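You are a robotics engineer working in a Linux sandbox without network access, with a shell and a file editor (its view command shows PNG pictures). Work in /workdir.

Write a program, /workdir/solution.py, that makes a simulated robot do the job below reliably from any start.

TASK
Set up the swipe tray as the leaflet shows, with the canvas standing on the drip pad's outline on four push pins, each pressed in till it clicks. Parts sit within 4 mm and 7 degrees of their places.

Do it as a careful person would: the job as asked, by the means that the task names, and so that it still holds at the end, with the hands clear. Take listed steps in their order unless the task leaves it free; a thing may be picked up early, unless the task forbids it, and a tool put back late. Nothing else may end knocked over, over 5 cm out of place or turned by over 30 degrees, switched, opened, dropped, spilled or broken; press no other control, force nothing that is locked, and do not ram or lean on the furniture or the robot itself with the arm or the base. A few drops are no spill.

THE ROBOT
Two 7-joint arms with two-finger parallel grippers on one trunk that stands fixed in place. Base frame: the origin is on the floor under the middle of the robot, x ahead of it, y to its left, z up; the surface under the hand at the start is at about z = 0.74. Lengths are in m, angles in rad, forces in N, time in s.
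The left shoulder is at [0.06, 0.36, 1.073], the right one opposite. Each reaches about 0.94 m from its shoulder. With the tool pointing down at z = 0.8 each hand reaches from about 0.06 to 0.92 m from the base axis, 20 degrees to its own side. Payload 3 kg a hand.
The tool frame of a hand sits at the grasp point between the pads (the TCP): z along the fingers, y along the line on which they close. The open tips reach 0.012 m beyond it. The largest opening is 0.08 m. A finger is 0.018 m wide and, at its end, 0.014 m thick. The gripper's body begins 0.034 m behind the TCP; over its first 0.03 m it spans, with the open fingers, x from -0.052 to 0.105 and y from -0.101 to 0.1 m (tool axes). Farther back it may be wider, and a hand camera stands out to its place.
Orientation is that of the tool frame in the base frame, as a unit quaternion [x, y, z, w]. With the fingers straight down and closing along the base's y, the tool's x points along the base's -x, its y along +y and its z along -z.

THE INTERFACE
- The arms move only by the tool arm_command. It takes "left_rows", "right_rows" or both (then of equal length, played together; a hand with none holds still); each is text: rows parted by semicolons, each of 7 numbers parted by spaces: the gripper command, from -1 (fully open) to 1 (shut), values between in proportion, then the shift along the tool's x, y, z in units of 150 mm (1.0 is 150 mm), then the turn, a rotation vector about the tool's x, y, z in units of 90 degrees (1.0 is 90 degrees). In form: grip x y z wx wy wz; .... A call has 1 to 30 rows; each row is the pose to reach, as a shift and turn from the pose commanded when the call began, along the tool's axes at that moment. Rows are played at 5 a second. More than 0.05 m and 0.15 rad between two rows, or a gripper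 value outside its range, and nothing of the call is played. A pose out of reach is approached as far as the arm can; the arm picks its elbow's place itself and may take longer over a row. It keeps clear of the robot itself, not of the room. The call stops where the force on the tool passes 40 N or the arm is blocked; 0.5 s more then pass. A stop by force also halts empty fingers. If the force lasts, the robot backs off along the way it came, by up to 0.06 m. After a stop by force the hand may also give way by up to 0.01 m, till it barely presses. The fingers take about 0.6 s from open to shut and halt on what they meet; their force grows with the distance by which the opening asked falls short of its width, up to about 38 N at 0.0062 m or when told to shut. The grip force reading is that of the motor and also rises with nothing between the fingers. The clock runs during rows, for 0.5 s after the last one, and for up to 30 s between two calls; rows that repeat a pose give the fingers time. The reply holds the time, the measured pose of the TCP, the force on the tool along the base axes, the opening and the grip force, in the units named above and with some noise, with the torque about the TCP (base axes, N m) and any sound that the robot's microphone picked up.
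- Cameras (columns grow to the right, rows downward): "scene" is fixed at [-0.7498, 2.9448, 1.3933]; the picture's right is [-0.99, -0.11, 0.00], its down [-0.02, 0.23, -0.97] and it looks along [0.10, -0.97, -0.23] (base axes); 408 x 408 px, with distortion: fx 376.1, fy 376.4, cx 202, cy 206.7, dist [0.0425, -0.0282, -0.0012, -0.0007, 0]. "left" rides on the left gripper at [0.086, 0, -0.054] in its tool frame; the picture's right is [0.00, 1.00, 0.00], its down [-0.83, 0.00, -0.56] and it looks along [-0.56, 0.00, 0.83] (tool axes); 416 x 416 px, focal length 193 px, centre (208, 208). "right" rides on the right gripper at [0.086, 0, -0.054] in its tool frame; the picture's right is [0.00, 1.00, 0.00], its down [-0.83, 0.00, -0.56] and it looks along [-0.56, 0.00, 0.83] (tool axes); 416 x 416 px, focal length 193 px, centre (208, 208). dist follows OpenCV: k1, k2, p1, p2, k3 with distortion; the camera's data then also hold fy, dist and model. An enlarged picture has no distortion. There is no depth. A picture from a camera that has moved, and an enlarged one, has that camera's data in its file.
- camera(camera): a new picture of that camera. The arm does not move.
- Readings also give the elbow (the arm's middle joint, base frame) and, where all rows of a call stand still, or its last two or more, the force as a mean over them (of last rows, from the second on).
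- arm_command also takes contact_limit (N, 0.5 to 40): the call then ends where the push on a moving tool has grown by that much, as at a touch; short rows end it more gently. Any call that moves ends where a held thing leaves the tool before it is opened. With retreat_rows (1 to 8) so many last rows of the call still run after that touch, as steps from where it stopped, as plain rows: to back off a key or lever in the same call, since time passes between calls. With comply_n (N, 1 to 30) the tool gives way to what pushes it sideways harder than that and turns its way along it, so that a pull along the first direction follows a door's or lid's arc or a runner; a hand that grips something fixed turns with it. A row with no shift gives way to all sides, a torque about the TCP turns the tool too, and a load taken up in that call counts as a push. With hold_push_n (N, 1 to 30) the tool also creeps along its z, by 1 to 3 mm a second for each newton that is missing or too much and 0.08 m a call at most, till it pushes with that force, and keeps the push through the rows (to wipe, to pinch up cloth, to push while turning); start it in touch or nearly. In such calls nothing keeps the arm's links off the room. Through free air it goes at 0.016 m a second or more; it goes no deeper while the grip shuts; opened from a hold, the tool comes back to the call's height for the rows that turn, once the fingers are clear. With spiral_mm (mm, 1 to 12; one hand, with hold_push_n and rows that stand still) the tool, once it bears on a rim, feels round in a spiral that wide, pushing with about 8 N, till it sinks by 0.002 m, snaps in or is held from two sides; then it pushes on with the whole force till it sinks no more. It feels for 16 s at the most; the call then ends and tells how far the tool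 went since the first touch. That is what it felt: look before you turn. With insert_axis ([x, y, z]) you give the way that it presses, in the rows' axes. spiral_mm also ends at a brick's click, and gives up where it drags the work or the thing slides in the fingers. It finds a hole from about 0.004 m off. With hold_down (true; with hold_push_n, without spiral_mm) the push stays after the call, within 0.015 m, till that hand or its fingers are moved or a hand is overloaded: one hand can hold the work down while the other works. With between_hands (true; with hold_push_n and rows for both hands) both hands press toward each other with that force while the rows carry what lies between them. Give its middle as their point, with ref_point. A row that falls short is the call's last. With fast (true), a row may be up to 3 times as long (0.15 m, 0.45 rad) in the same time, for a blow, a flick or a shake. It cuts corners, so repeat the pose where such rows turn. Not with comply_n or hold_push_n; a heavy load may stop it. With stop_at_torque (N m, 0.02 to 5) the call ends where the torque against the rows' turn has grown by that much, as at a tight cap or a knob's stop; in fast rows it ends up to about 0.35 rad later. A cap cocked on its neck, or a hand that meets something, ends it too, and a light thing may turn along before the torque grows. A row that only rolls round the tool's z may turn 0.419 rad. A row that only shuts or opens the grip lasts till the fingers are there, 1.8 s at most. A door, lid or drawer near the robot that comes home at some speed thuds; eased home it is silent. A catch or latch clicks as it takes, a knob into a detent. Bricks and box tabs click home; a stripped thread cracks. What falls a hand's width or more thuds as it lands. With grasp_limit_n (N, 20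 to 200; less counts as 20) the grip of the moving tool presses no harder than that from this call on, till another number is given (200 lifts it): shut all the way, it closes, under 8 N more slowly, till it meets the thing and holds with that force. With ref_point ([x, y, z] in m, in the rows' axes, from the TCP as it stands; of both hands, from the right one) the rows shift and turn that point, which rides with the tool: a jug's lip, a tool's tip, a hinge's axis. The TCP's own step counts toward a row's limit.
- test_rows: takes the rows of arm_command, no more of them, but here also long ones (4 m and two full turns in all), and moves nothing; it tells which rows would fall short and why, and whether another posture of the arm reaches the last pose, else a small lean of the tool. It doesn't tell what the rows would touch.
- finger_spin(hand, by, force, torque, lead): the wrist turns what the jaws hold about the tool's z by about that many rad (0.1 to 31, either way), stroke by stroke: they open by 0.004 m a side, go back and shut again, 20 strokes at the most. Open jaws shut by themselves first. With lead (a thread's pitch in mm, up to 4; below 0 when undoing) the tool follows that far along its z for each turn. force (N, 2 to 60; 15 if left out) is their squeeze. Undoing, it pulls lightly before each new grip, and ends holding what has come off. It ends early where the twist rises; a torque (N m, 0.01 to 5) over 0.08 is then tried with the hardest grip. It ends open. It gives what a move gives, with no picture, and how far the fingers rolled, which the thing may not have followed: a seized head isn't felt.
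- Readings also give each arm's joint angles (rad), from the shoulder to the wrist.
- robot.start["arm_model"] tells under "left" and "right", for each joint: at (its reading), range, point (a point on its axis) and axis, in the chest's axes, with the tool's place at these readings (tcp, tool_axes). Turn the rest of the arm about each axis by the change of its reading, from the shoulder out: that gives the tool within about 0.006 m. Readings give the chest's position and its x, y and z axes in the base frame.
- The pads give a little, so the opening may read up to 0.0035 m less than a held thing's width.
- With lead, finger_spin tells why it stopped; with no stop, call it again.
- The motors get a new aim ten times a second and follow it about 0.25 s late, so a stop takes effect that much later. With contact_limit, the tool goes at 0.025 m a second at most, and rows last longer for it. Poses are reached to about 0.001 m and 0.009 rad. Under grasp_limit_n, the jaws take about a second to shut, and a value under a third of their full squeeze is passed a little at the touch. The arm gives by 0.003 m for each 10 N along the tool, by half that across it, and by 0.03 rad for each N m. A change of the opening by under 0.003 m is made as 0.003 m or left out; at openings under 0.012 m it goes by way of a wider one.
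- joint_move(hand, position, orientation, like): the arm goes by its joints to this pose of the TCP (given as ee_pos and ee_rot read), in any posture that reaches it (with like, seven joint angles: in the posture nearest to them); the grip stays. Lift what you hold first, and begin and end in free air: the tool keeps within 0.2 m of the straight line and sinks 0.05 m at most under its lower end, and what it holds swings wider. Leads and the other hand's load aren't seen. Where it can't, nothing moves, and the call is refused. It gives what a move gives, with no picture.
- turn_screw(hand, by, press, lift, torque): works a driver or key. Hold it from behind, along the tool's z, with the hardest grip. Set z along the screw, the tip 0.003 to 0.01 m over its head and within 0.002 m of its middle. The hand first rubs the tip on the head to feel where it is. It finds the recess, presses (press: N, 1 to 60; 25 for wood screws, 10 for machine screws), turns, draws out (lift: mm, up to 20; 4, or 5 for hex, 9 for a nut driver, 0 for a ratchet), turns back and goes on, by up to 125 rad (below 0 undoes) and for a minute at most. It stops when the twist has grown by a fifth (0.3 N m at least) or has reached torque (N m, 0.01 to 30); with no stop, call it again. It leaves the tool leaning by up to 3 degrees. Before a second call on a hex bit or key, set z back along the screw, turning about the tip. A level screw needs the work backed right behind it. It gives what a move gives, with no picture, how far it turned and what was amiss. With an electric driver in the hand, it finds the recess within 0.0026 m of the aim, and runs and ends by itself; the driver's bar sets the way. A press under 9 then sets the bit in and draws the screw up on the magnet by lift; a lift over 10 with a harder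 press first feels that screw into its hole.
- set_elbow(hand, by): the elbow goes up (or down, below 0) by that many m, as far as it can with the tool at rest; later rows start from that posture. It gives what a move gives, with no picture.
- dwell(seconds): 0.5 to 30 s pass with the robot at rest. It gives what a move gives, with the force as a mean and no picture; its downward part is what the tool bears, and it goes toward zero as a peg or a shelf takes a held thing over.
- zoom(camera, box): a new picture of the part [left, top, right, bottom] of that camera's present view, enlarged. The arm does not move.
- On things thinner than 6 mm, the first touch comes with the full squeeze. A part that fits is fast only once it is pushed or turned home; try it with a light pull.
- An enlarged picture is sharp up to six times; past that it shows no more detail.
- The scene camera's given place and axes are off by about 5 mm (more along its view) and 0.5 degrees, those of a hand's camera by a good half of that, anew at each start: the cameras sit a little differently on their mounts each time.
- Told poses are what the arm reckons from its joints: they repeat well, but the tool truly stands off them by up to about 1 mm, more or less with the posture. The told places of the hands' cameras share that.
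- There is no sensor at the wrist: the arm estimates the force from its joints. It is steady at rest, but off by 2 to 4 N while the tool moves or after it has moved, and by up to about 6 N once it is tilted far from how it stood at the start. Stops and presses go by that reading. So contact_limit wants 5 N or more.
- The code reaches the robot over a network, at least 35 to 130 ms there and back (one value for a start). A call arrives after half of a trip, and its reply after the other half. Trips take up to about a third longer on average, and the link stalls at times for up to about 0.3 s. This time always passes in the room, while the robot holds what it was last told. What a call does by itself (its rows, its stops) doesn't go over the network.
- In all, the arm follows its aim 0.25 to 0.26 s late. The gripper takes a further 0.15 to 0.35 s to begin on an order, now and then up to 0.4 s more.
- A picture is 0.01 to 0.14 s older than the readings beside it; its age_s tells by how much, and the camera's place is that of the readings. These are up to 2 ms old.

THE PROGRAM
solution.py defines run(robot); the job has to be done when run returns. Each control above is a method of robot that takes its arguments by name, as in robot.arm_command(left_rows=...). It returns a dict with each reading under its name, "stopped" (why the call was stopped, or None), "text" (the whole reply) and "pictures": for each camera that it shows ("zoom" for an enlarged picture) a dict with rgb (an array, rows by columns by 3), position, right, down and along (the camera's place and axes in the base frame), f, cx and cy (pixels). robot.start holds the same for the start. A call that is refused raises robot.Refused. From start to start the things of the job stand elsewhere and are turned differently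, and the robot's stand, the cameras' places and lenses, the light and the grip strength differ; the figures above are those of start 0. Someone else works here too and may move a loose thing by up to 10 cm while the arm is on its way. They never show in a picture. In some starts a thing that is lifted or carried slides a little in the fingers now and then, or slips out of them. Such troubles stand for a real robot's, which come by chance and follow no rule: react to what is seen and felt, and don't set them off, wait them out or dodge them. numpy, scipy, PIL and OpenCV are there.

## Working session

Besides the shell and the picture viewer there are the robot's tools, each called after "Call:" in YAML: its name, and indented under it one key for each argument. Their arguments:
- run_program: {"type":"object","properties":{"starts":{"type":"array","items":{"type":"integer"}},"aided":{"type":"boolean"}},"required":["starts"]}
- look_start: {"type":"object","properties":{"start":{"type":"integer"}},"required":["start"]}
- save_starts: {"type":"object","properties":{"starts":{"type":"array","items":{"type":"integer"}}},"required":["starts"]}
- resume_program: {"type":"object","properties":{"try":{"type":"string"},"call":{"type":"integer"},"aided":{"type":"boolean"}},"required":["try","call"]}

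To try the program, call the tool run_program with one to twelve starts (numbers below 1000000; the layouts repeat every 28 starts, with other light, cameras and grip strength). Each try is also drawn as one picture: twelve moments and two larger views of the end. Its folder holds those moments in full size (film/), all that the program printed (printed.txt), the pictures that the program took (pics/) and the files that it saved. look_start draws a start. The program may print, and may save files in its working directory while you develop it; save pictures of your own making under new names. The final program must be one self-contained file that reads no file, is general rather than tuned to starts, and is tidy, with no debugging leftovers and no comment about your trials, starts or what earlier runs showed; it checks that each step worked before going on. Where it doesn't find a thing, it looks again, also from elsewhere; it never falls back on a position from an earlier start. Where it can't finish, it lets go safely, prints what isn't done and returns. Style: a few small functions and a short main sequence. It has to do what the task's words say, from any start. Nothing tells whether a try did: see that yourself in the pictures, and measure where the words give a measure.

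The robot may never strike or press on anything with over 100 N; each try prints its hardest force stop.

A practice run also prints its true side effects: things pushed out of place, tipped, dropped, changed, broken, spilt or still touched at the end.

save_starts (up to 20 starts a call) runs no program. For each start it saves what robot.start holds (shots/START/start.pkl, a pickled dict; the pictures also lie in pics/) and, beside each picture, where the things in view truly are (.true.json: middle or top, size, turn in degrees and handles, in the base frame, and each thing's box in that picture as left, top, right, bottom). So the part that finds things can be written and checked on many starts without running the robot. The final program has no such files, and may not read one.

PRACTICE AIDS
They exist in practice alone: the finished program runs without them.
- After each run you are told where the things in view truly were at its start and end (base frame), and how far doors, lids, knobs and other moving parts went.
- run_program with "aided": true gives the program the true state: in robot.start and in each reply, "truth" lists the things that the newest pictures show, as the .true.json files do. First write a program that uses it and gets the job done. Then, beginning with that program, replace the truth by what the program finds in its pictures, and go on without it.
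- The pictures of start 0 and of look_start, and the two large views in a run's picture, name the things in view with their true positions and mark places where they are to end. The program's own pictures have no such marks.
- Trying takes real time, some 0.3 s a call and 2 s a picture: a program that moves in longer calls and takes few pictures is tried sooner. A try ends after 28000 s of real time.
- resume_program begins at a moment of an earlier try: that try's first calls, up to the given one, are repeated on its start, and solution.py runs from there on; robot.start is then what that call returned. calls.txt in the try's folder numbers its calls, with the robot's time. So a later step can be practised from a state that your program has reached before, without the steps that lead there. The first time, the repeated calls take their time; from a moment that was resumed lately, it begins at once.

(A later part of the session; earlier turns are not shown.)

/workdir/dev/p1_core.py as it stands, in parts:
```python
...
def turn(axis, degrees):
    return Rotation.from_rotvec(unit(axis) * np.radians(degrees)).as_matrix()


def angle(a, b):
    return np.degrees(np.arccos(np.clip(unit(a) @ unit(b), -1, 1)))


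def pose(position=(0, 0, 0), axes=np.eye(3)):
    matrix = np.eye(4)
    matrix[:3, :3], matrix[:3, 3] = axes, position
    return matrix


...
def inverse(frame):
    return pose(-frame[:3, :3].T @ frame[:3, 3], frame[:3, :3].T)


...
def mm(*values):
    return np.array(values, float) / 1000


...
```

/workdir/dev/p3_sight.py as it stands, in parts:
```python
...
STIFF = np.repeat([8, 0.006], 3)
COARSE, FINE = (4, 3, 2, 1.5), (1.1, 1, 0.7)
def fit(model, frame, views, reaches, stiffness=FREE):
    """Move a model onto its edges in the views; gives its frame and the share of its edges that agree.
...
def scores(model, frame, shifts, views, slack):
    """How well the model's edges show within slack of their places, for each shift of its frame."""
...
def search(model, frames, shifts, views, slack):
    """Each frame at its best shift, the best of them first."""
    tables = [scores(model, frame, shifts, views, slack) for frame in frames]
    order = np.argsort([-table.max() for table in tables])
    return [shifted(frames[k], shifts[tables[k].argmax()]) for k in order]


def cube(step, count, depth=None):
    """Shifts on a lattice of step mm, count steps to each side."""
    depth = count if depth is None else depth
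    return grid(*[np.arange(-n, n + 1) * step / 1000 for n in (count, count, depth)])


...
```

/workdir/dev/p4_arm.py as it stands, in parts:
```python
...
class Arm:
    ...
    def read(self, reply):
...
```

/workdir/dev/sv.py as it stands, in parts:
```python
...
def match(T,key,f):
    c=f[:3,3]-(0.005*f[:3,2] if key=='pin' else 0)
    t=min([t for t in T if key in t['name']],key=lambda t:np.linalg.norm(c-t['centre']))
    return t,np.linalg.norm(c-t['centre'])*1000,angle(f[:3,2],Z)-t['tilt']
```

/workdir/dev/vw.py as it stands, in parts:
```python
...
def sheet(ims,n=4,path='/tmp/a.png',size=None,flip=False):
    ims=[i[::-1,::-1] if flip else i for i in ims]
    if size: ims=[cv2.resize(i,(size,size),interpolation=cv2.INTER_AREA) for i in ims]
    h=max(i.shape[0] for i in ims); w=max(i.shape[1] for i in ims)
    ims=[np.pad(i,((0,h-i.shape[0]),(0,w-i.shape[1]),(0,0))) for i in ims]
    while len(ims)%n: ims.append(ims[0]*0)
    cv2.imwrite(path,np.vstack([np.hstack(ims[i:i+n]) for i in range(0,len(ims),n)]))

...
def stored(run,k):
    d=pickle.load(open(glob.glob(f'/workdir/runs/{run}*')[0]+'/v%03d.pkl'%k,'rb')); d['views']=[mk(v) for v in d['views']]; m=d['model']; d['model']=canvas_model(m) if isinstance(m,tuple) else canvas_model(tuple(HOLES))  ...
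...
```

View /tmp/a.png

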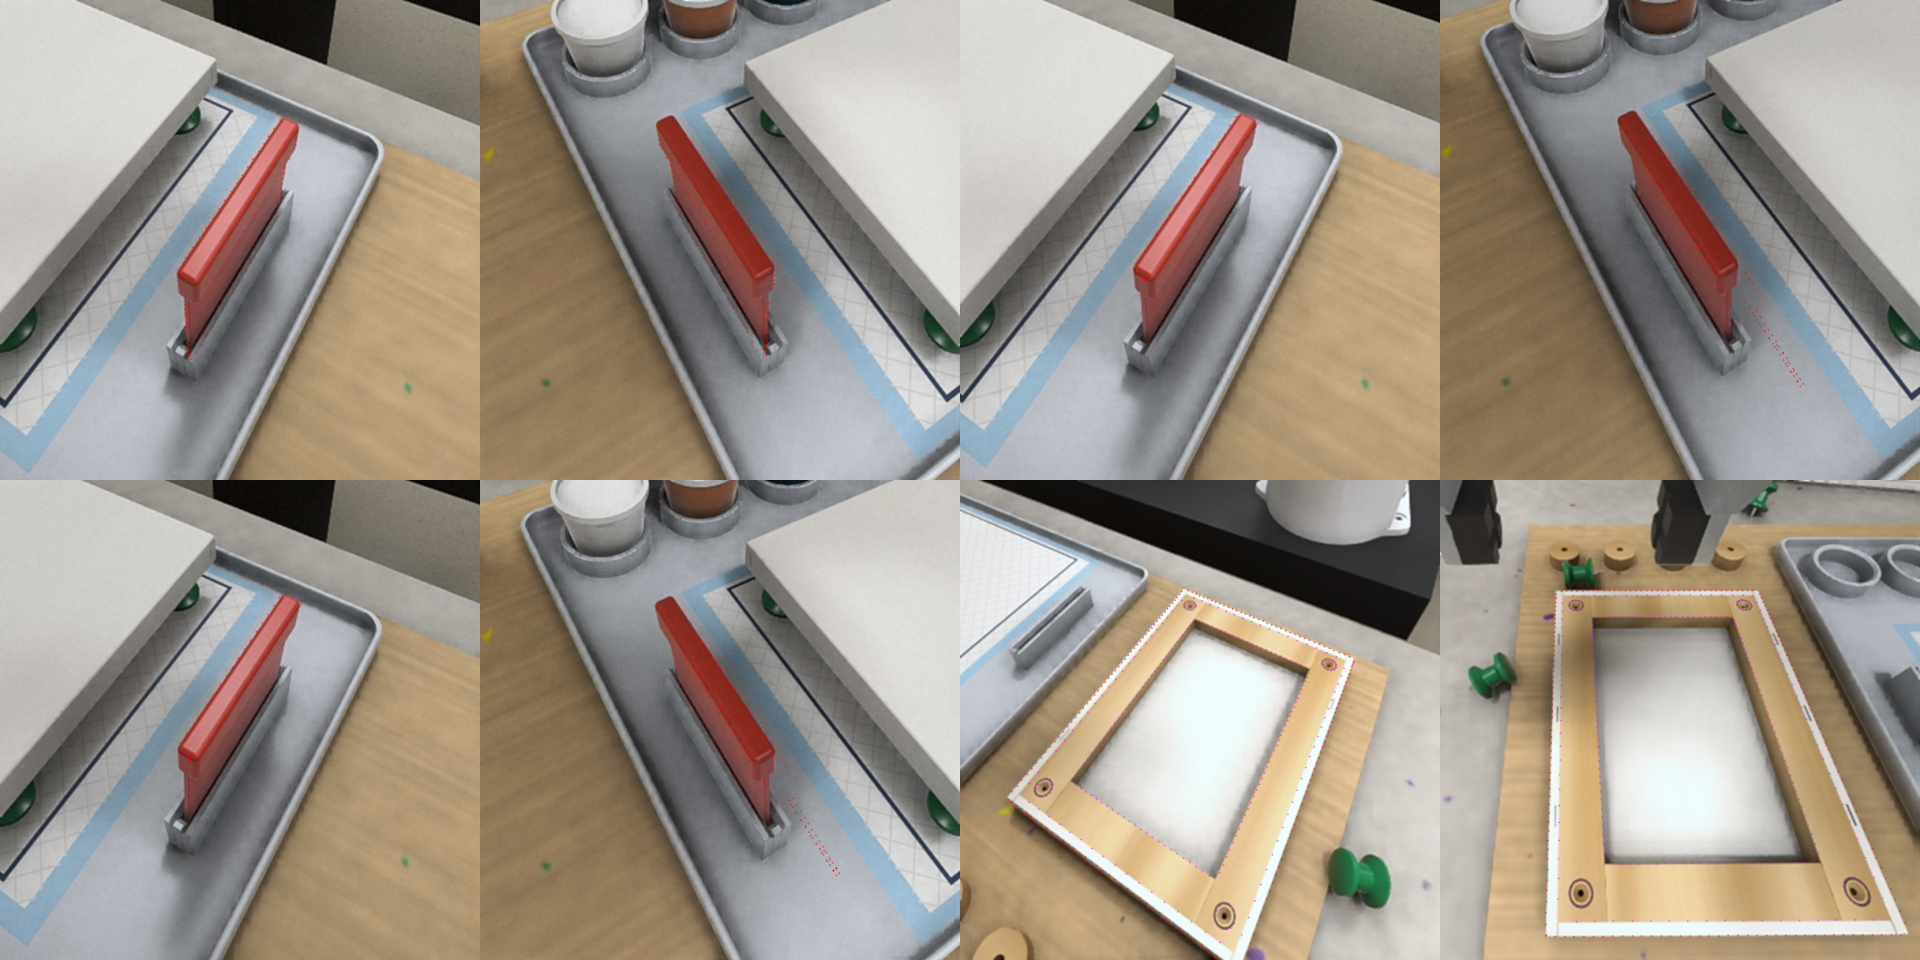

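```bash
cd /workdir && sed -n 56,64p runs/033_start107/calls.txt; grep -h "passed its limit" runs/0[23]*/log.txt | wc -l; grep -B3 -A1 "passed its limit" runs/02[4-9]*/log.txt runs/03*/log.txt | cut -c1-200 | grep -v "^--" | head -60
```

```text
56 127.3 s zoom
57 133.1 s joint_move
58 134.0 s arm_command
59 135.6 s arm_command
60 135.7 s zoom
61 141.7 s arm_command
62 143.4 s arm_command
63 144.7 s arm_command
64 149.3 s arm_command
16
runs/026_start1/log.txt-c273 plan pin 0 right inf 
runs/026_start1/log.txt-c273 plan pin 1 left 3.859 
runs/026_start1/log.txt-c277 confirm [361.0 264.2 761.1 | tilt 93.5 dir -149.5 yaw 30.5] 0.6726 [0.4, 0.4, -0.0] #52
runs/026_start1/log.txt:c279     arm_command ['stopped in row 1 (left hand): the force on the tool passed its limit a'] 
runs/026_start1/log.txt-c279 gripped left pin [350.6 257.9 766.0 | tilt 157.0 dir 30.8 yaw 30.6] [8.8 -0.0 9.1 | tilt 109.5 dir -180.0 yaw 179.9] 0.02208 0.0209 4 
runs/030_start18/log.txt-c55 inspect canvas [440.0 370.0 757.6 | tilt 0.2 dir 128.4 yaw 0.1] 0.7131 [3.4, 5.1, -0.4] [] ERR [0.0, -0.0, 0.6] [-3.4, -5.2, 1.0] tilt 0/0.2/0.0 #11
runs/030_start18/log.txt-c55 plan canvas 0 left 1.774 
runs/030_start18/log.txt-c59 confirm [440.2 370.1 757.6 | tilt 0.2 dir 128.3 yaw 0.1] 0.4679 [0.2, 0.1, -0.0] #12
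runs/030_start18/log.txt:c60     arm_command ['stopped in row 4 (left hand): the force on the tool passed its limit a'] 
runs/030_start18/log.txt-c61 gripped left canvas [479.4 433.1 765.7 | tilt 179.7 dir -26.5 yaw -179.9] [39.5 -63.0 8.0 | tilt 179.9 dir 172.3 yaw -180.0] 0.03 0.0247 8 
runs/030_start18/log.txt-c642 inspect canvas [444.7 48.7 760.9 | tilt 0.1 dir 8.4 yaw 70.6] 0.6899 [-1.5, -9.6, -2.1] [] ERR [-0.3, -0.3, -0.1] [1.3, 9.3, 2.0] tilt 0/0.1/0.3 #104
runs/030_start18/log.txt-c642 plan canvas 0 left inf 
runs/030_start18/log.txt-c642 plan canvas 0 right inf 
runs/030_start18/log.txt:c646     arm_command ['stopped in row 2 (left hand): the force on the tool passed its limit a'] 
runs/030_start18/log.txt-c646 drag canvas [444.7 48.7 760.9 | tilt 0.1 dir 8.4 yaw 70.6] [444.7 48.7 766.4 | tilt 180.0 dir 0.0 yaw 30.0] [0.0, 15.0, 0.0] [444.4 49.1 769.6 | tilt 179.9 dir -165.2 yaw
runs/030_start18/log.txt-c896 inspect canvas [440.7 72.8 760.9 | tilt 0.1 dir 2.1 yaw 70.0] 0.6976 [0.2, 0.1, -3.0] [] ERR [0.7, -0.2, -0.1] [0.5, -0.3, 2.9] tilt 0/0.1/0.1 #132
runs/030_start18/log.txt-c896 plan canvas 0 left inf 
runs/030_start18/log.txt-c896 plan canvas 0 right inf 
runs/030_start18/log.txt:c900     arm_command ['stopped in row 2 (left hand): the force on the tool passed its limit a'] 
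runs/030_start18/log.txt-c900 drag canvas [440.7 72.8 760.9 | tilt 0.1 dir 2.1 yaw 70.0] [440.7 72.8 766.4 | tilt 180.0 dir 0.0 yaw -0.0] [-0.0, -15.0, 0.0] [440.8 72.4 769.6 | tilt 179.7 dir 116.6 ya
runs/031_start25/log.txt-c772     arm_command ['head pan, tilt: [-0.017, 0.895]'] 
runs/031_start25/log.txt-c773     arm_command ['head pan, tilt: [-0.017, 0.895]'] 
runs/031_start25/log.txt-c774 confirm [537.4 -391.8 751.5 | tilt 96.1 dir -149.4 yaw 34.3] 0.5289 [0.9, 0.3, -0.0] #139
runs/031_start25/log.txt:c775     arm_command ['head pan, tilt: [-0.017, 0.895]', 'stopped in row 2 (right hand): the force on the tool passed its limit '] 
runs/031_start25/log.txt-c776     arm_command ['head pan, tilt: [-0.017, 0.895]'] 
runs/031_start27/log.txt-c1069 gripped right stylus [464.5 -386.8 763.5 | tilt 160.4 dir -0.1 yaw 179.8] [-13.5 -0.0 15.4 | tilt 110.0 dir -0.1 yaw -0.1] 0.0087 0.0079 4 
runs/031_start27/log.txt-c1070     arm_command ['head pan, tilt: [-0.148, 0.887]'] 
runs/031_start27/log.txt-c1070 lifted [2.4, 1.0, 0.0] 7.7 
runs/031_start27/log.txt:c1071     arm_command ['head pan, tilt: [-0.148, 0.887]', 'stopped in row 7 (right hand): the force on the tool passed its limit '] 
runs/031_start27/log.txt-c1072     arm_command ['head pan, tilt: [-0.148, 0.887]'] 
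runs/031_start27/log.txt-c1072 lifted [2.3, -0.4, -1.7] 7.7 
runs/031_start27/log.txt:c1073     arm_command ['head pan, tilt: [-0.148, 0.887]', 'stopped in row 3 (right hand): the force on the tool passed its limit '] 
runs/031_start27/log.txt-c1074     arm_command ['head pan, tilt: [-0.148, 0.887]'] 
runs/031_start27/log.txt-c1074 lifted [2.6, -3.2, -0.4] 7.7 
runs/031_start27/log.txt:c1075     arm_command ['head pan, tilt: [-0.148, 0.887]', 'stopped in row 3 (right hand): the force on the tool passed its limit '] 
runs/031_start27/log.txt-c1076     arm_command ['head pan, tilt: [-0.148, 0.887]'] 
runs/031_start27/log.txt-c1076 lifted [4.1, -1.7, -1.4] 7.7 
runs/031_start27/log.txt:c1077     arm_command ['head pan, tilt: [-0.148, 0.887]', 'stopped in row 4 (right hand): the force on the tool passed its limit '] 
runs/031_start27/log.txt-c1078     arm_command ['head pan, tilt: [-0.148, 0.887]'] 
runs/031_start27/log.txt-c1078 lifted [3.0, 1.0, -2.4] 7.7 
runs/031_start27/log.txt:c1079     arm_command ['head pan, tilt: [-0.148, 0.887]', 'stopped in row 4 (right hand): the force on the tool passed its limit '] 
runs/031_start27/log.txt:c1080     arm_command ['head pan, tilt: [-0.148, 0.887]', 'stopped in row 1 (right hand): the force on the tool passed its limit '] 
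runs/031_start27/log.txt-c1080 lifted [5.4, -3.0, 1.4] 7.7 
runs/032_start13/log.txt-c1027 plan card 4 left inf 
runs/032_start13/log.txt-c1027 plan card 5 right inf 
runs/032_start13/log.txt-c1027 plan card 5 left inf 
runs/032_start13/log.txt:c1031     arm_command ['stopped in row 2 (right hand): the force on the tool passed its limit '] 
runs/032_start13/log.txt-c1031 drag card [466.3 -418.7 757.5 | tilt 86.6 dir -2.6 yaw -6.8] [476.3 -418.7 770.9 | tilt 180.0 dir 0.0 yaw -60.0] [-9.6, -23.1, 0.0] [476.4 -418.5 773.3 | tilt 179.8 dir 
runs/032_start78/log.txt-c1012 board anew [578.8 65.4 749.1 | tilt 0.0 dir 73.1 yaw 0.0] 0.7784 [2.4, -0.4, -0.0] #197
runs/032_start78/log.txt-c1012 TROUBLE the card cannot be put down as it is held lay_off:1712 < regroup:1984 < persist:2110 
runs/032_start78/log.txt-c1013     arm_command ['stopped in row 11 (left hand): the force on the tool changed by as muc'] 
runs/032_start78/log.txt:c1014     arm_command ['stopped in row 1 (left hand): the force on the tool passed its limit a'] 
runs/032_start82/log.txt-c699 plan stylus 1 left inf 
runs/032_start82/log.txt-c699 plan stylus 3 right 3.833 
runs/032_start82/log.txt-c703 confirm [488.7 -299.2 748.2 | tilt 90.0 dir -113.9 yaw 66.1] 0.5625 [-1.7, 1.6, 0.0] #137
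runs/032_start82/log.txt:c704     arm_command ['stopped in row 2 (right hand): the force on the tool passed its limit '] 
runs/032_start82/log.txt-c705 gripped right stylus [473.3 -337.4 760.8 | tilt 179.7 dir -173.7 yaw -114.2] [-40.5 -0.6 12.5 | tilt 89.8 dir 0.0 yaw -125.5] 0.0087 0.0081 2 
runs/033_start107/log.txt-c59 inspect pin [423.4 484.9 755.5 | tilt 68.4 dir -68.8 yaw -75.8] 0.7434 [0.4, -2.2, -1.3] [] ERR [-0.3, -0.8, -0.3] [0.4, 0.4, -0.9] tilt 66/68.4/41.0 #12
runs/033_start107/log.txt-c59 plan canvas 0 left 2.067 
runs/033_start107/log.txt-c63 confirm [389.2 369.7 757.0 | tilt 0.2 dir -1.1 yaw -0.3] 0.7399 [-0.0, 0.2, -0.0] #13
```

```bash
cd /workdir && grep "feel\|push\|eased\|click\|snap\|inspect canvas" runs/033_start107/log.txt | cut -c1-200 | head -70
```

```text
c59 inspect canvas [389.2 369.5 757.0 | tilt 0.2 dir -1.1 yaw -0.2] 0.6991 [2.8, 4.8, -0.5] [] ERR [-0.8, -0.5, 0.0] [-3.6, -5.3, 0.5] tilt 0/0.2/0.0 #11
c79 inspect canvas [376.4 65.6 760.6 | tilt 0.2 dir -97.4 yaw 89.6] 0.6795 [0.5, 0.6, -0.8] [] ERR [-0.6, -0.4, -0.4] [-1.1, -1.0, 0.4] tilt 0/0.2/0.2 #16
c131 feel [0.3, 0.1, 5.6] [1.3, 0.5, 2.3] 
c132    push 0.7958 [0.1, 3.7, 6.2] 
c133    push 0.7958 [-0.3, 2.6, 9.4] 
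c134    push 0.7958 [-0.6, 3.2, 12.4] 
c135    push 0.795 [-0.9, 4.3, 14.3] 
c136    push 0.7949 [-0.9, 4.8, 15.8] 
c137    push 0.7936 [1.1, 3.9, 13.9] 
c138     arm_command ['heard: snap'] 
c138    push 0.792 [2.3, 4.9, 15.3] 
c139    eased 0.001738 [4.7, 2.3, 4.5] True 
c146 inspect canvas [376.5 65.0 760.7 | tilt 0.1 dir -123.6 yaw 89.5] 0.6683 [0.1, -0.6, 0.1] [] ERR [-0.5, 0.0, -0.3] [-0.6, 0.6, -0.4] tilt 0/0.1/0.2 #30
c181 feel [0.4, -0.8, 4.0] [1.8, 2.5, -0.7] 
c182    push 0.7933 [1.4, 3.1, 2.0] 
c183    push 0.7933 [0.6, 4.3, 7.0] 
c184    push 0.7933 [0.0, 4.5, 9.8] 
c185    push 0.7911 [0.0, 3.0, 8.6] 
c186     arm_command ['heard: snap'] 
c186    push 0.7898 [0.9, 1.6, 8.6] 
c187    eased 0.0005322 [1.4, 0.8, 4.3] True 
c194 inspect canvas [376.9 65.2 760.9 | tilt 0.2 dir -128.2 yaw 89.5] 0.6817 [0.4, 0.1, 0.2] [] ERR [-1.1, 0.2, -0.1] [-1.5, 0.0, -0.3] tilt 0/0.2/0.1 #40
c247 feel [0.4, -0.1, 4.2] [2.2, 2.5, -1.3] 
c248    push 0.7948 [1.7, 2.1, 1.0] 
c249    push 0.7948 [2.9, 2.6, 4.5] 
c250    push 0.7946 [-0.4, 3.2, 10.5] 
c251    push 0.7942 [2.3, 4.2, 11.5] 
c252    push 0.792 [1.4, 3.6, 9.4] 
c253     arm_command ['heard: snap'] 
c253    push 0.7904 [2.0, 4.6, 10.1] 
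c254    eased -0.0004446 [1.7, 0.3, 1.9] True 
c260 inspect canvas [376.6 65.2 760.7 | tilt 0.1 dir -145.6 yaw 89.7] 0.7058 [-0.3, 0.1, -0.2] [] ERR [-1.4, -0.8, -0.3] [-1.1, -0.8, -0.1] tilt 0/0.1/0.2 #54
c313 feel [-0.0, 0.0, 5.3] [-0.5, -0.1, 1.9] 
c314    push 0.795 [-1.0, -0.8, 4.2] 
c315    push 0.7949 [-1.7, -2.0, 8.7] 
c316    push 0.7949 [-2.1, -2.8, 11.2] 
c317    push 0.7943 [-2.6, -1.6, 14.4] 
c318    push 0.7929 [-2.8, -1.4, 14.3] 
c319     arm_command ['heard: snap'] 
c319    push 0.7914 [-2.9, -1.5, 14.7] 
c321    eased 0.001552 [-1.1, 1.3, 2.1] True 
c328 inspect canvas [376.8 64.5 760.7 | tilt 0.4 dir 2.8 yaw 89.7] 0.6769 [0.3, -0.7, -0.0] [] ERR [-1.2, -0.5, -0.3] [-1.4, 0.2, -0.3] tilt 0/0.4/0.1 #68
c363 inspect canvas [374.8 65.5 784.9 | tilt 179.6 dir 63.3 yaw 89.6] 0.8219 [-1.5, 0.6, 0.6] [] ERR [-2.2, -1.5, -1.1] [-0.7, -2.2, -1.7] tilt 180/179.6/180.0 #74
c374 inspect canvas [375.3 64.6 784.3 | tilt 179.8 dir 101.7 yaw -90.3] 0.9062 [0.5, 0.3, -0.6] [] ERR [-1.7, -0.4, -1.7] [-2.2, -0.8, -1.1] tilt 180/179.8/179.6 #76
c586 inspect canvas [375.3 64.6 784.4 | tilt 179.8 dir 88.8 yaw -90.2] 0.9086 [-0.2, 0.2, 0.1] [] ERR [-1.7, -0.4, -1.6] [-1.5, -0.5, -1.7] tilt 180/179.8/179.8 #120
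c654 inspect canvas [375.2 64.7 784.5 | tilt 179.9 dir 98.1 yaw -90.3] 0.9005 [-0.1, 0.1, 0.1] [] ERR [-1.8, -0.3, -1.5] [-1.8, -0.4, -1.6] tilt 180/179.9/179.8 #136
```

```bash
cd /workdir && awk '/^c2[67][0-9] |^c28[0-9] |^c29[0-9] /' runs/033_start100/log.txt | cut -c1-220; echo; awk '/^c45[0-9] |^c46[0-9] /' runs/033_start102/log.txt | cut -c1-220;  awk '/^c5[0-5][0-9] /' runs/033_start102/log.txt | tail -32 | cut -c1-220
```

```text
c261    eased 0.0008655 [0.1, -3.7, 3.4] True 
c263 STEP pin_canvas 4 0 88.71 
c267 inspect canvas [478.4 -35.6 762.2 | tilt 0.4 dir -55.6 yaw -90.1] 0.703 [-0.1, -0.4, 0.9] [] ERR [0.4, -1.6, 1.2] [0.4, -1.2, 0.3] tilt 0/0.4/0.4 #57
c271 inspect pin [745.6 298.9 751.6 | tilt 179.7 dir -84.5 yaw 178.5] 0.729 [-1.0, -2.0, -0.6] [] ERR [0.6, -1.1, 0.6] [1.5, 0.9, 1.2] tilt 180/179.7/180.0 #58
c271 plan pin 0 left inf 
c271 plan pin 0 right inf 
c271 plan pin 1 left inf 
c271 plan pin 1 right inf 
c271 plan pin 3 left 5.684 
c271 plan pin 3 right inf 
c275 confirm [745.6 299.1 751.6 | tilt 179.7 dir -84.5 yaw 180.0] 0.5662 [0.0, 0.1, 0.0] #59
c277 gripped left pin [746.1 293.1 767.1 | tilt 130.3 dir 90.3 yaw 90.2] [-8.1 -0.5 14.5 | tilt 50.0 dir 179.9 yaw -89.9] 0.02468 0.0237 4 
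c278 carry 37 [775.8, 790.5, 768.4, 778.6] 
c280 board [477.3 -34.8 753.5 | tilt 0.0 dir 98.9 yaw 0.1] 0.7434 0.7434 [-0.4, 0.4, -0.0] #60
c281 in hand pin [-7.2 0.4 15.8 | tilt 43.9 dir 177.8 yaw -90.9] 0.5757 0.5757 [0.8, 0.9, 1.3] 6.224 0.0237 ERR [0.1, -0.6, -1.4] [-0.5, -0.0, -0.3] tilt 94/100.2/94.1 #61
c281 TROUBLE the pin cannot be put down as it is held deliver:1658 < lay_off:1719 < advance:1741 < install:1751 < pin_canvas:1827 < persist:2121 
c287 board [479.0 -35.8 753.5 | tilt 0.0 dir 101.5 yaw 0.2] 0.6443 0.6443 [1.4, -0.6, -0.0] #62
c292 board anew [478.2 -35.7 753.5 | tilt 0.0 dir 52.2 yaw 0.2] 0.7794 [-0.8, 0.1, -0.0] #63
c295 carry 50 [782.0, 788.8, 775.9, 786.1] 
c297 board [477.7 -34.7 753.5 | tilt 0.0 dir 65.2 yaw 0.2] 0.7759 0.7759 [-0.5, 1.0, -0.0] #64
c298 in hand pin [-7.4 0.3 15.7 | tilt 43.8 dir 177.6 yaw -0.0] 0.5766 0.5766 [-0.1, -0.1, -0.2] 0.1809 0.0237 ERR [0.7, -1.1, -1.5] [0.8, -1.1, -1.7] tilt 108/113.9/113.7 #65
c298 over [532.4 264.5 764.0 | tilt 114.0 dir -149.8 yaw 30.7] [542.9 270.9 785.1 | tilt 157.6 dir -153.4 yaw 29.1] 8 

c455 inspect navy pot [570.8 35.1 775.6 | tilt 0.3 dir -5.8 yaw 0.2] 0.6644 [-0.5, -0.1, 0.4] [0.66] ERR [-0.2, 0.1, 0.6] [0.3, 0.2, 0.2] tilt 0/0.3/0.3 #92
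c455 STEP put_in umber pot 0 131.2 
c460 inspect umber pot [339.3 -340.8 770.7 | tilt 0.3 dir -36.2 yaw 3.0] 0.7061 [-2.3, 2.3, -1.4] [] ERR [0.3, 0.2, -0.3] [2.6, -2.1, 1.1] tilt 0/0.3/0.0 #93
c460 plan umber pot 0 right 2.572 
c464 TROUBLE the right hand was held up reach:775 < travel:723 < pick:1579 < advance:1740 < install:1751 < put_in:1964 < persist:2121 
c469 board [427.1 65.2 753.4 | tilt 0.0 dir -34.3 yaw 0.2] 0.879 0.879 [-0.4, 0.4, 0.0] #94
c504 inspect umber pot [571.0 -25.4 775.7 | tilt 0.5 dir -48.1 yaw 0.2] 0.6789 [-0.3, 0.1, 0.5] [0.68] ERR [0.0, 0.6, 0.7] [0.3, 0.5, 0.2] tilt 0/0.5/0.3 #101
c504 STEP put_in yellow pot 0 142.5 
c509 inspect yellow pot [363.3 -268.1 770.8 | tilt 0.3 dir 40.6 yaw -38.3] 0.7461 [-3.2, -0.5, -1.2] [] ERR [0.3, -0.1, -0.2] [3.5, 0.5, 1.1] tilt 0/0.3/0.0 #102
c509 plan yellow pot 0 right 2.294 
c514 confirm [363.6 -267.9 770.8 | tilt 0.3 dir 40.6 yaw -0.0] 0.658 [0.3, 0.2, -0.0] #103
c516 gripped right yellow pot [363.2 -268.0 790.7 | tilt 179.6 dir -116.0 yaw -15.2] [0.1 -0.1 19.9 | tilt 179.9 dir 41.4 yaw -15.2] 0.04999 0.0487 4 
c517 lifted [2.0, -0.9, -1.7] -0.2 
c518 carry 31 [803.4, 821.1, 794.9, 821.1] 
c520 board [426.2 64.0 753.4 | tilt 0.0 dir -53.1 yaw 0.0] 0.7953 0.7952 [-1.3, -0.8, -0.0] #104
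c521 in hand yellow pot [3.1 -0.5 19.3 | tilt 178.6 dir 139.3 yaw -15.2] 0.3304 0.4504 [3.0, -0.4, -0.5] 1.425 0.0484 ERR [-1.2, 7.1, 7.6] [-3.0, 9.5, 7.0] tilt 37/1.5/0.2 #105
c522 over [571.4 -84.9 775.1 | tilt 0.0 dir -34.8 yaw 120.1] [570.0 -82.7 820.6 | tilt 178.7 dir 160.4 yaw -59.9] 8 
c524     arm_command ['stopped in row 1 (right hand): the force on the tool changed by as muc'] 
c524 down [0.0, 0.0, 0.0] [0.4, 0.0, 20.8] [1.1, -0.2, -0.1] 
c527     arm_command ['stopped in row 1 (right hand): the force on the tool changed by as muc'] 
c527 down [2.5, 0.0, 0.0] [2.8, 0.6, 21.8] [0.6, -0.9, -0.4] 
c530     arm_command ['stopped in row 1 (right hand): the force on the tool changed by as muc'] 
c530 down [-2.5, 0.0, 0.0] [-2.0, 0.5, 20.5] [1.0, 1.1, 1.4] 
c533     arm_command ['stopped in row 1 (right hand): the force on the tool changed by as muc'] 
c533 down [0.0, 2.5, 0.0] [-0.1, 3.4, 18.4] [-0.8, -0.8, 0.3] 
c536     arm_command ['stopped in row 1 (right hand): the force on the tool changed by as muc'] 
c536 down [0.0, -2.5, 0.0] [0.8, -1.6, 20.7] [1.1, -1.0, -0.7] 
c537 TROUBLE the yellow pot has met something on its way down set_down:1499 < deliver:1668 < lay_off:1719 < advance:1741 < install:1751 < put_in:1964 < persist:2121 
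c544 board [427.1 65.2 753.4 | tilt 0.0 dir -37.3 yaw 0.1] 0.9214 0.9214 [-0.4, 0.5, 0.0] #106
c549 board anew [427.8 64.8 753.4 | tilt 0.0 dir -39.1 yaw 0.1] 0.878 [0.7, -0.4, -0.0] #107
c550 carry 44 [802.9, 848.2, 791.5, 802.8] 
c552 board [426.7 63.9 753.4 | tilt 0.0 dir -53.7 yaw -0.0] 0.8093 0.8093 [-1.1, -0.9, -0.0] #108
c553 in hand yellow pot [12.3 2.4 22.4 | tilt 138.0 dir -170.2 yaw 179.9] 0.3268 0.5672 [9.2, 2.9, 3.1] 41.13 0.0484 ERR [0.1, 0.4, 1.5] [-9.5, 0.8, 4.7] tilt 49/41.4/0.2 #109
c554 carry 63 [809.1, 856.6, 797.1, 808.5] 
c557 board [425.6 68.6 753.4 | tilt 0.0 dir -37.2 yaw -0.0] 0.7751 0.7751 [-2.2, 3.9, -0.0] #110
c558 in hand yellow pot [11.8 2.2 24.3 | tilt 132.7 dir -170.9 yaw 179.1] 0.698 0.698 [-0.5, -0.2, 1.8] 5.285 0.0484 ERR [0.7, 1.2, -0.5] [0.0, -0.3, 0.5] tilt 8/5.5/0.3 #111
c559 carry 11 [809.8, 812.3, 797.4, 808.7] 
```

```bash
cd /workdir && awk '/^c[89][0-9] |^c1[0-9][0-9] /' runs/033_start104/log.txt | grep "inspect pin\|gripped\|over\|STEP\|TROUBLE\|plan" | cut -c1-200; echo; awk '/^c2[0-3][0-9] /' runs/033_start106/log.txt | cut -c1-220;  awk '/^c5[23][0-9] |^c54[0-9] /' runs/033_start106/log.txt | cut -c1-220
```

```text
c86 inspect pin [676.4 238.4 759.5 | tilt 94.0 dir -79.0 yaw 148.6] 0.6511 [-0.1, -0.1, -0.6] [] ERR [0.4, 0.2, -1.2] [0.5, 0.3, -0.6] tilt 94/94.0/93.9 #18
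c86 plan pin 0 left inf 
c86 plan pin 0 right inf 
c86 plan pin 1 left inf 
c86 plan pin 1 right inf 
c86 plan pin 3 left 2.579 
c92 gripped left pin [677.4 229.4 765.8 | tilt 176.0 dir 99.5 yaw 116.0] [8.1 2.9 6.9 | tilt 90.0 dir -165.0 yaw -88.5] 0.02209 0.0202 2 
c96 over [587.0 315.4 761.3 | tilt 94.0 dir -59.9 yaw 121.7] [590.9 306.6 778.9 | tilt 175.9 dir 121.8 yaw 135.5] 8 
c103 inspect pin [582.9 310.4 759.8 | tilt 94.3 dir -59.1 yaw 104.1] 0.668 [-4.2, -4.7, -1.9] [] ERR [0.4, -0.4, -0.9] [4.6, 4.4, 1.0] tilt 94/94.3/94.1 #22
c103 plan pin 0 left inf 
c103 plan pin 0 right inf 
c103 plan pin 1 left 4.311 
c103 plan pin 1 right inf 
c109 gripped left pin [588.7 301.5 765.7 | tilt 165.7 dir 120.1 yaw 121.3] [8.8 -0.4 8.3 | tilt 100.0 dir -179.7 yaw -178.6] 0.02208 0.0209 2 
c113 over [531.9 370.3 766.4 | tilt 41.0 dir -119.9 yaw -119.5] [532.0 369.4 788.9 | tilt 141.0 dir -119.4 yaw 60.3] 4 
c120 inspect pin [526.5 353.4 759.9 | tilt 93.8 dir -119.4 yaw 12.1] 0.6743 [-6.2, -17.0, -6.1] [] ERR [-0.0, -0.2, -0.7] [5.4, 15.2, 1.3] tilt 94/93.8/41.1 #26
c120 plan pin 0 left inf 
c120 plan pin 0 right inf 
c120 plan pin 1 left 3.811 
c126 gripped left pin [520.2 343.0 765.7 | tilt 156.3 dir 61.0 yaw -119.4] [-8.8 -0.4 10.2 | tilt 109.9 dir 0.0 yaw -0.4] 0.02208 0.0209 2 
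c130 over [532.0 315.3 766.4 | tilt 41.0 dir 120.1 yaw -59.7] [531.7 317.9 789.8 | tilt 150.8 dir 120.2 yaw 120.4] 8 
c137 inspect pin [514.2 320.5 760.1 | tilt 95.8 dir 132.6 yaw -7.7] 0.6244 [-17.3, 5.3, -6.5] [] ERR [0.6, -0.2, -0.4] [16.2, -4.7, 1.8] tilt 94/95.8/41.0 #30
c137 plan pin 0 left inf 
c137 plan pin 0 right inf 
c137 plan pin 1 left 3.344 
c143 gripped left pin [507.3 328.0 765.6 | tilt 164.6 dir -46.5 yaw 132.4] [-8.4 -0.0 8.0 | tilt 99.7 dir -0.2 yaw -1.5] 0.02208 0.0209 4 
c148 over [532.1 260.3 766.4 | tilt 41.0 dir 120.1 yaw -60.8] [531.7 261.9 787.9 | tilt 142.0 dir 119.8 yaw 119.6] 8 
c155 inspect pin [523.5 275.5 760.4 | tilt 94.6 dir 118.2 yaw -58.4] 0.5916 [-7.8, 15.3, -5.8] [] ERR [-0.1, 0.1, -0.2] [7.0, -13.6, 1.4] tilt 94/94.6/41.1 #34
c155 plan pin 0 left inf 
c155 plan pin 0 right inf 
c155 plan pin 1 left 3.893 
c161 gripped left pin [517.5 285.8 765.3 | tilt 155.3 dir -61.4 yaw 118.4] [-8.8 0.4 9.5 | tilt 110.1 dir 0.2 yaw -0.2] 0.02208 0.0205 2 
c165 over [532.1 260.3 766.4 | tilt 41.0 dir 120.1 yaw -60.3] [530.8 262.9 789.7 | tilt 151.1 dir 119.3 yaw 120.5] 8 
c172 inspect pin [525.3 276.7 760.3 | tilt 94.4 dir 118.1 yaw -59.4] 0.6075 [-5.8, 17.2, -6.3] [] ERR [-0.3, 0.3, -0.3] [4.8, -15.4, 1.8] tilt 94/94.4/40.8 #38
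c172 plan pin 0 left inf 
c172 plan pin 0 right inf 
c172 plan pin 1 left 3.857 
c178 gripped left pin [519.3 287.1 765.6 | tilt 155.9 dir -62.1 yaw 118.0] [-8.8 0.4 9.7 | tilt 109.7 dir -0.1 yaw 0.1] 0.02208 0.0209 2 
c182 over [532.1 260.3 766.4 | tilt 41.0 dir 120.1 yaw -59.8] [530.6 262.4 789.9 | tilt 151.0 dir 120.3 yaw 120.1] 8 
c185 TROUBLE the pin does not come to sit install:1754 < pin_canvas:1827 < persist:2121 

c200 inspect canvas [578.2 61.1 760.4 | tilt 0.3 dir -30.9 yaw 90.3] 0.7013 [0.9, -1.1, -0.0] [] ERR [-0.8, -0.9, -0.6] [-1.8, 0.2, -0.5] tilt 0/0.3/0.3 #41
c204 inspect pin [722.5 339.7 760.6 | tilt 94.6 dir 92.3 yaw -95.9] 0.6503 [1.6, 1.1, -0.1] [] ERR [-0.3, -0.3, -0.0] [-3.0, 8.5, 0.0] tilt 94/94.6/94.0 #42
c204 plan pin 0 left inf 
c204 plan pin 0 right inf 
c204 plan pin 1 left inf 
c204 plan pin 1 right inf 
c204 plan pin 3 left 3.625 
c208 confirm [722.2 339.7 760.6 | tilt 94.6 dir 92.2 yaw -87.8] 0.5705 [-0.3, -0.0, -0.0] #43
c210 gripped left pin [724.0 341.7 771.8 | tilt 164.2 dir -14.3 yaw -146.2] [4.4 1.4 10.5 | tilt 90.0 dir 119.9 yaw 30.0] 0.03061 0.0223 4 
c211 carry 6 [781.4, 794.1, 771.1, 781.2] 
c213 board [577.3 65.3 752.7 | tilt 0.0 dir 46.6 yaw -0.1] 0.7227 0.7213 [0.9, 1.2, -0.0] #44
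c214 in hand pin [4.2 -0.5 10.5 | tilt 91.5 dir 119.9 yaw 35.5] 0.3246 0.4446 [-0.2, -1.8, -0.0] 1.478 0.0223 ERR [5.8, 3.4, -3.9] [4.7, 5.0, -3.9] tilt 97/92.7/94.2 #45
c214 over [687.3 308.7 760.7 | tilt 94.0 dir 89.8 yaw -74.0] [692.3 309.7 781.2 | tilt 175.8 dir -92.7 yaw -150.6] 8 
c221 inspect pin [641.9 282.7 761.2 | tilt 72.9 dir -70.2 yaw -164.0] 0.4108 [-45.3, -26.2, 0.3] [] ERR [-2.7, 7.2, -1.3] [44.2, 23.9, 0.3] tilt 94/72.9/93.8 #46
c221 TROUBLE the pin is not where it was inspect:1445 < install:1748 < pin_canvas:1827 < persist:2121 
c226 board [576.6 63.3 752.7 | tilt 0.0 dir 46.7 yaw -0.3] 0.7584 0.7584 [0.2, -0.8, -0.0] #47
c231 board anew [576.7 64.5 752.7 | tilt 0.0 dir 38.4 yaw -0.2] 0.7806 [0.0, 1.1, -0.0] #48
c238 survey (75, 300) [576.7 64.5 752.7 | tilt 0.0 dir 38.4 yaw -0.2] #49
c238 found pin 0 [641.7 285.1 760.7 | tilt 94.0 dir 100.0 yaw -80.0] 0.6152 
c238 STEP pin_canvas 3 1 87.47 
c520 in hand navy pot [0.2 0.4 19.8 | tilt 179.9 dir -56.5 yaw -104.8] 0.6919 0.6919 [0.1, 0.2, 0.1] 0.02468 0.0485 ERR [-0.3, -0.3, -1.5] [-0.0, -0.4, -1.4] tilt 0/0.4/0.4 #105
c520 over [720.1 33.6 774.4 | tilt 0.0 dir 38.3 yaw 59.9] [722.1 33.6 820.3 | tilt 179.7 dir 30.0 yaw -120.1] 8 
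c522 down [0.0, 0.0, 0.0] [0.8, 0.1, 0.3] [-0.6, 0.5, 2.4] 
c529 inspect navy pot [720.3 33.6 774.7 | tilt 0.6 dir -26.8 yaw -0.1] 0.7172 [-0.5, -0.1, -0.1] [0.72] ERR [-0.7, -0.4, -0.3] [-0.2, -0.2, -0.2] tilt 0/0.6/0.2 #106
c529 STEP put_in umber pot 0 163.3 
c534 inspect umber pot [621.8 -274.1 770.8 | tilt 0.1 dir -55.2 yaw -0.5] 0.7825 [-4.2, 1.8, -0.7] [] ERR [-0.2, -0.1, -0.2] [3.9, -1.9, 0.4] tilt 0/0.1/0.0 #107
c534 plan umber pot 0 right 1.353 
c538 confirm [621.9 -274.3 770.8 | tilt 0.1 dir -55.2 yaw -0.0] 0.1066 [0.1, -0.1, -0.0] #108
c538 TROUBLE something has been moved confirm:1458 < pick:1581 < advance:1740 < install:1751 < put_in:1964 < persist:2121 
c544 board [576.5 63.4 752.7 | tilt 0.0 dir 41.3 yaw -0.3] 0.8579 0.8579 [-0.2, -0.5, -0.0] #109
c549 board anew [576.3 64.4 752.7 | tilt 0.0 dir 41.0 yaw -0.1] 0.8049 [-0.1, 1.0, -0.0] #110
```

```bash
cd /workdir && python3 - <<'E'
from dev.st import *
ims=[]
for run,k in (('033_start102',105),('033_start102',109),('033_start106',108),('033_start106',45)):
    d=stored(run,k)
    for v in d['views']:
        ims.append(big(v,d['model'],d['frame'],2)[::-1,::-1].copy())
sheet(ims,4,size=480)
import re
rows=[]
for r in sorted(glob.glob('runs/02[4-9]*')+glob.glob('runs/03*')):
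    L=open(r+'/log.txt').read().split('\n'); last=None; hand=None
    for l in L:
        if ' in hand pin' in l: hand=l
        m=re.match(r'c\d+ over \[(\S+) (\S+) (\S+) \| tilt 41.0',l)
        if m: last=(float(m.group(3)),hand,l)
        elif last and ' inspect pin' in l:
            t=re.search(r'tilt (\d+)/',l); e=re.search(r'ERR \[(\S+), (\S+), (\S+)\] \[(\S+), (\S+), (\S+)\] tilt (\d+)/(\S+)/',last[1] or '')
            h=re.search(r'in hand pin \[(\S+) (\S+) (\S+) \| tilt (\S+)',last[1])
            if t and e: rows.append((r[5:],last[0],float(e.group(3)),int(e.group(7)),float(h.group(4)),float(h.group(3)),int(t.group(1))))
            last=None
print(len(rows),sum(r[-1]>60 for r in rows))
for r in rows:
    if r[-1]>60: print(r)
ok=np.array([r[1:] for r in rows if r[-1]<=60]); print(np.percentile(ok,[0,10,50,90,100],axis=0))
E
```

```text
212 50
('025_start6', 765.9, -1.2, 40, 110.3, 9.6, 94)
('025_start6', 765.9, -1.0, 41, 110.0, 9.8, 94)
('025_start7', 766.0, 4.7, 66, 125.5, 4.0, 94)
('025_start7', 766.0, 4.8, 76, 125.7, 3.3, 94)
('025_start7', 766.0, 0.4, 39, 121.3, 12.5, 94)
('025_start7', 766.0, -0.3, 40, 120.2, 11.7, 94)
('026_start1', 766.8, -0.0, 41, 111.1, 10.7, 180)
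('026_start1', 766.8, -0.6, 38, 112.3, 10.0, 94)
('026_start1', 766.8, 0.1, 39, 110.8, 9.7, 94)
('026_start1', 766.8, -1.8, 59, 128.2, 11.5, 94)
('026_start5', 765.7, 4.2, 61, 127.8, 6.0, 94)
('026_start6', 765.8, -1.4, 41, 110.3, 10.8, 94)
('026_start6', 765.8, 1.1, 63, 124.8, 5.7, 94)
('026_start6', 765.8, -1.1, 40, 100.1, 8.1, 94)
('026_start6', 765.8, 3.0, 55, 125.8, 6.7, 94)
('026_start6', 765.8, -2.7, 55, 125.5, 10.8, 94)
('026_start6', 765.8, -1.4, 41, 109.8, 9.4, 94)
('026_start6', 765.8, -1.3, 41, 110.1, 9.7, 94)
('026_start6', 765.8, -1.0, 40, 110.0, 9.3, 94)
('026_start9', 766.5, -0.5, 41, 109.7, 9.8, 94)
('026_start9', 766.5, -0.5, 41, 100.1, 8.4, 94)
('026_start9', 766.5, -0.5, 40, 110.4, 10.0, 94)
('027_start11', 765.8, -0.9, 40, 110.3, 9.9, 94)
('027_start14', 766.2, -0.5, 40, 109.7, 8.9, 94)
('027_start16', 765.5, -0.8, 40, 110.1, 9.4, 94)
('030_start18', 766.3, -0.1, 40, 109.6, 10.0, 94)
('030_start18', 766.3, 0.6, 40, 100.2, 7.9, 94)
('030_start19', 765.9, -0.4, 41, 99.8, 7.9, 94)
('030_start19', 765.9, -0.1, 39, 110.4, 9.3, 94)
('030_start19', 765.9, -0.9, 40, 110.4, 10.0, 94)
('031_start23', 766.1, 0.5, 41, 110.2, 10.0, 94)
('031_start27', 766.2, -0.9, 39, 110.4, 9.5, 94)
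('032_start13', 766.1, -0.4, 39, 113.1, 10.4, 94)
('032_start79', 766.2, -0.2, 41, 140.0, 6.6, 94)
('032_start79', 766.2, -0.8, 39, 134.1, 12.6, 94)
('032_start80', 766.1, -0.4, 39, 99.9, 7.4, 94)
('032_start80', 766.1, -0.6, 40, 101.7, 7.8, 94)
('032_start82', 765.8, -1.2, 41, 89.7, 7.4, 94)
('033_start100', 766.5, -0.3, 39, 100.0, 7.8, 94)
('033_start101', 765.9, -0.7, 41, 110.1, 10.3, 94)
('033_start101', 765.9, -0.8, 40, 100.0, 8.7, 94)
('033_start103', 766.1, -0.8, 40, 99.9, 7.6, 94)
('033_start104', 766.4, -0.0, 40, 100.1, 8.4, 94)
('033_start104', 766.4, -0.2, 41, 110.0, 10.1, 94)
('033_start104', 766.4, -0.8, 39, 102.3, 8.4, 94)
('033_start104', 766.4, -0.9, 40, 111.6, 9.9, 94)
('033_start104', 766.4, -0.6, 40, 100.1, 8.2, 94)
('033_start104', 766.4, -0.4, 40, 100.1, 8.5, 94)
('033_start104', 766.4, 0.2, 40, 100.2, 7.7, 94)
('033_start107', 765.8, -0.1, 41, 130.6, 11.9, 94)
[[764.4   -1.6   37.    80.1    5.1    0.  ]
 [765.7   -0.7   40.    99.8    7.42  39.  ]
 [766.    -0.1   41.   110.1    9.8   41.  ]
 [766.4    0.49  41.   120.39  11.78  41.  ]
 [766.8    1.4   42.   170.4   14.    41.  ]]
```

View /tmp/a.png

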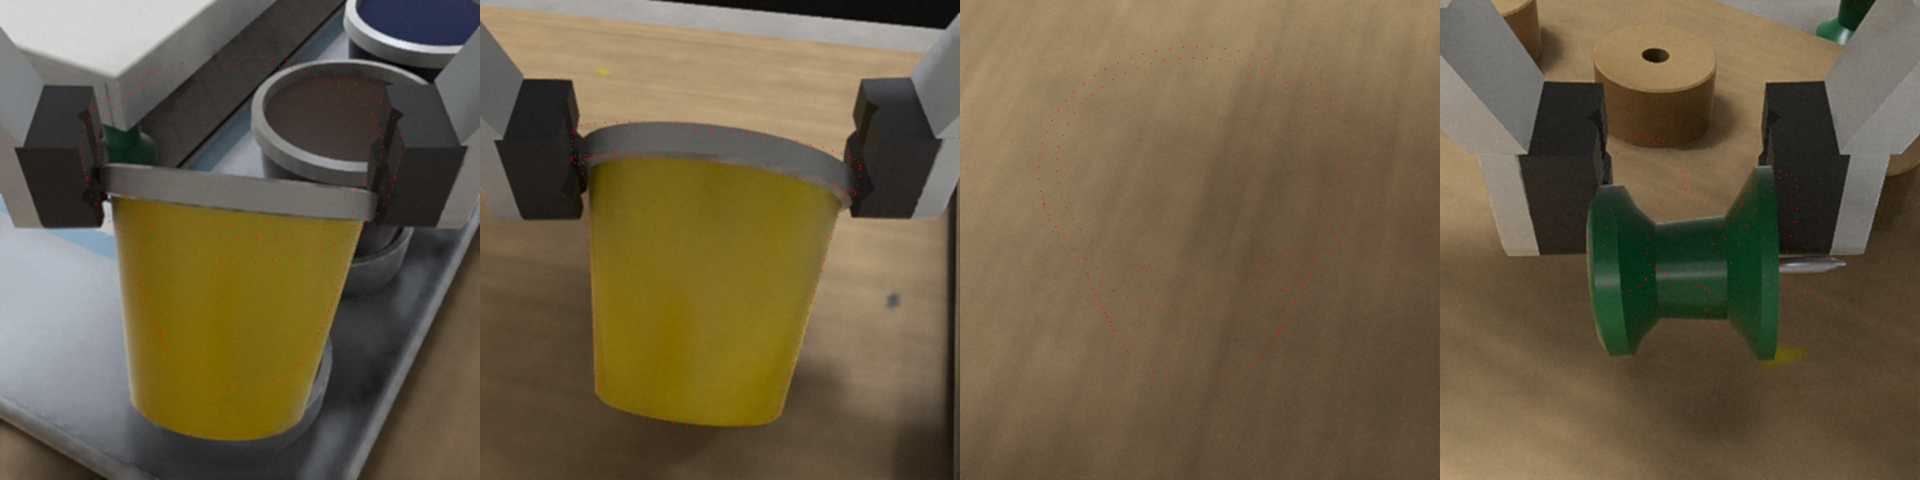

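```bash
cd /workdir && python3 - <<'E'
from dev.st import *
d=stored('033_start102',105); m=d['model']; v=d['views']; new,old=d['frames']
print([t for t in d['truth'][0] if 'yellow' in t['name']])
tool=old@inverse(pose(mm(0.1,-0.1,19.9),turn(Z,-15.2)@turn(X,180)))
cam=v[0].told
tool=cam@inverse(pose(mm(86,0,-54),np.column_stack([[0,1,0],[-.829,0,-.559],[-.559,0,.829]])))
pivot=tool[:3,3]
for by in range(-48,49,8):
    s=pose(pivot,turn(tool[:3,1],by))@pose(-pivot)@old
    st=search(m,[s],cube(3,3),v,0.003)[0]
    sc=scores(m,s,cube(3,3),v,0.003).max()
    out=[]
    for S in (STIFF/8,STIFF/64):
        f,a=fit(m,st,v,COARSE+FINE,S); out.append((np.round(f[:3,3]*1000).tolist(),round(angle(f[:3,2],Z)),round(a,2)))
    print(by,round(sc,2),out)
E
```

```text
[{'name': 'yellow paint pot', 'centre': [0.574, -0.094, 0.794], 'size': [0.05, 0.05, 0.045], 'yaw': -42.0, 'tilt': 37, 'foot_top_z': [0.756, 0.832]}]
-48 0.75 [([571.0, -75.0, 799.0], 49, np.float64(0.33)), ([572.0, -77.0, 799.0], 51, np.float64(0.37))]
-40 0.76 [([573.0, -82.0, 798.0], 42, np.float64(0.31)), ([573.0, -82.0, 798.0], 45, np.float64(0.36))]
-32 0.74 [([569.0, -81.0, 795.0], 33, np.float64(0.32)), ([571.0, -78.0, 794.0], 35, np.float64(0.37))]
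-24 0.8 [([577.0, -86.0, 798.0], 20, np.float64(0.35)), ([577.0, -87.0, 798.0], 18, np.float64(0.36))]
-16 0.8 [([576.0, -90.0, 796.0], 14, np.float64(0.37)), ([577.0, -92.0, 798.0], 7, np.float64(0.37))]
-8 0.82 [([575.0, -93.0, 805.0], 5, np.float64(0.3)), ([575.0, -94.0, 809.0], 9, np.float64(0.36))]
0 0.89 [([578.0, -96.0, 792.0], 5, np.float64(0.35)), ([577.0, -97.0, 794.0], 12, np.float64(0.37))]
8 0.89 [([574.0, -93.0, 792.0], 13, np.float64(0.32)), ([575.0, -94.0, 797.0], 27, np.float64(0.38))]
16 0.91 [([574.0, -93.0, 793.0], 20, np.float64(0.37)), ([575.0, -94.0, 798.0], 29, np.float64(0.48))]
24 0.9 [([575.0, -92.0, 794.0], 25, np.float64(0.34)), ([576.0, -94.0, 797.0], 34, np.float64(0.35))]
32 0.9 [([576.0, -94.0, 797.0], 34, np.float64(0.35)), ([576.0, -94.0, 797.0], 34, np.float64(0.34))]
40 0.88 [([576.0, -95.0, 797.0], 42, np.float64(0.45)), ([576.0, -95.0, 797.0], 43, np.float64(0.45))]
48 0.85 [([576.0, -95.0, 797.0], 44, np.float64(0.44)), ([576.0, -95.0, 797.0], 43, np.float64(0.46))]
```

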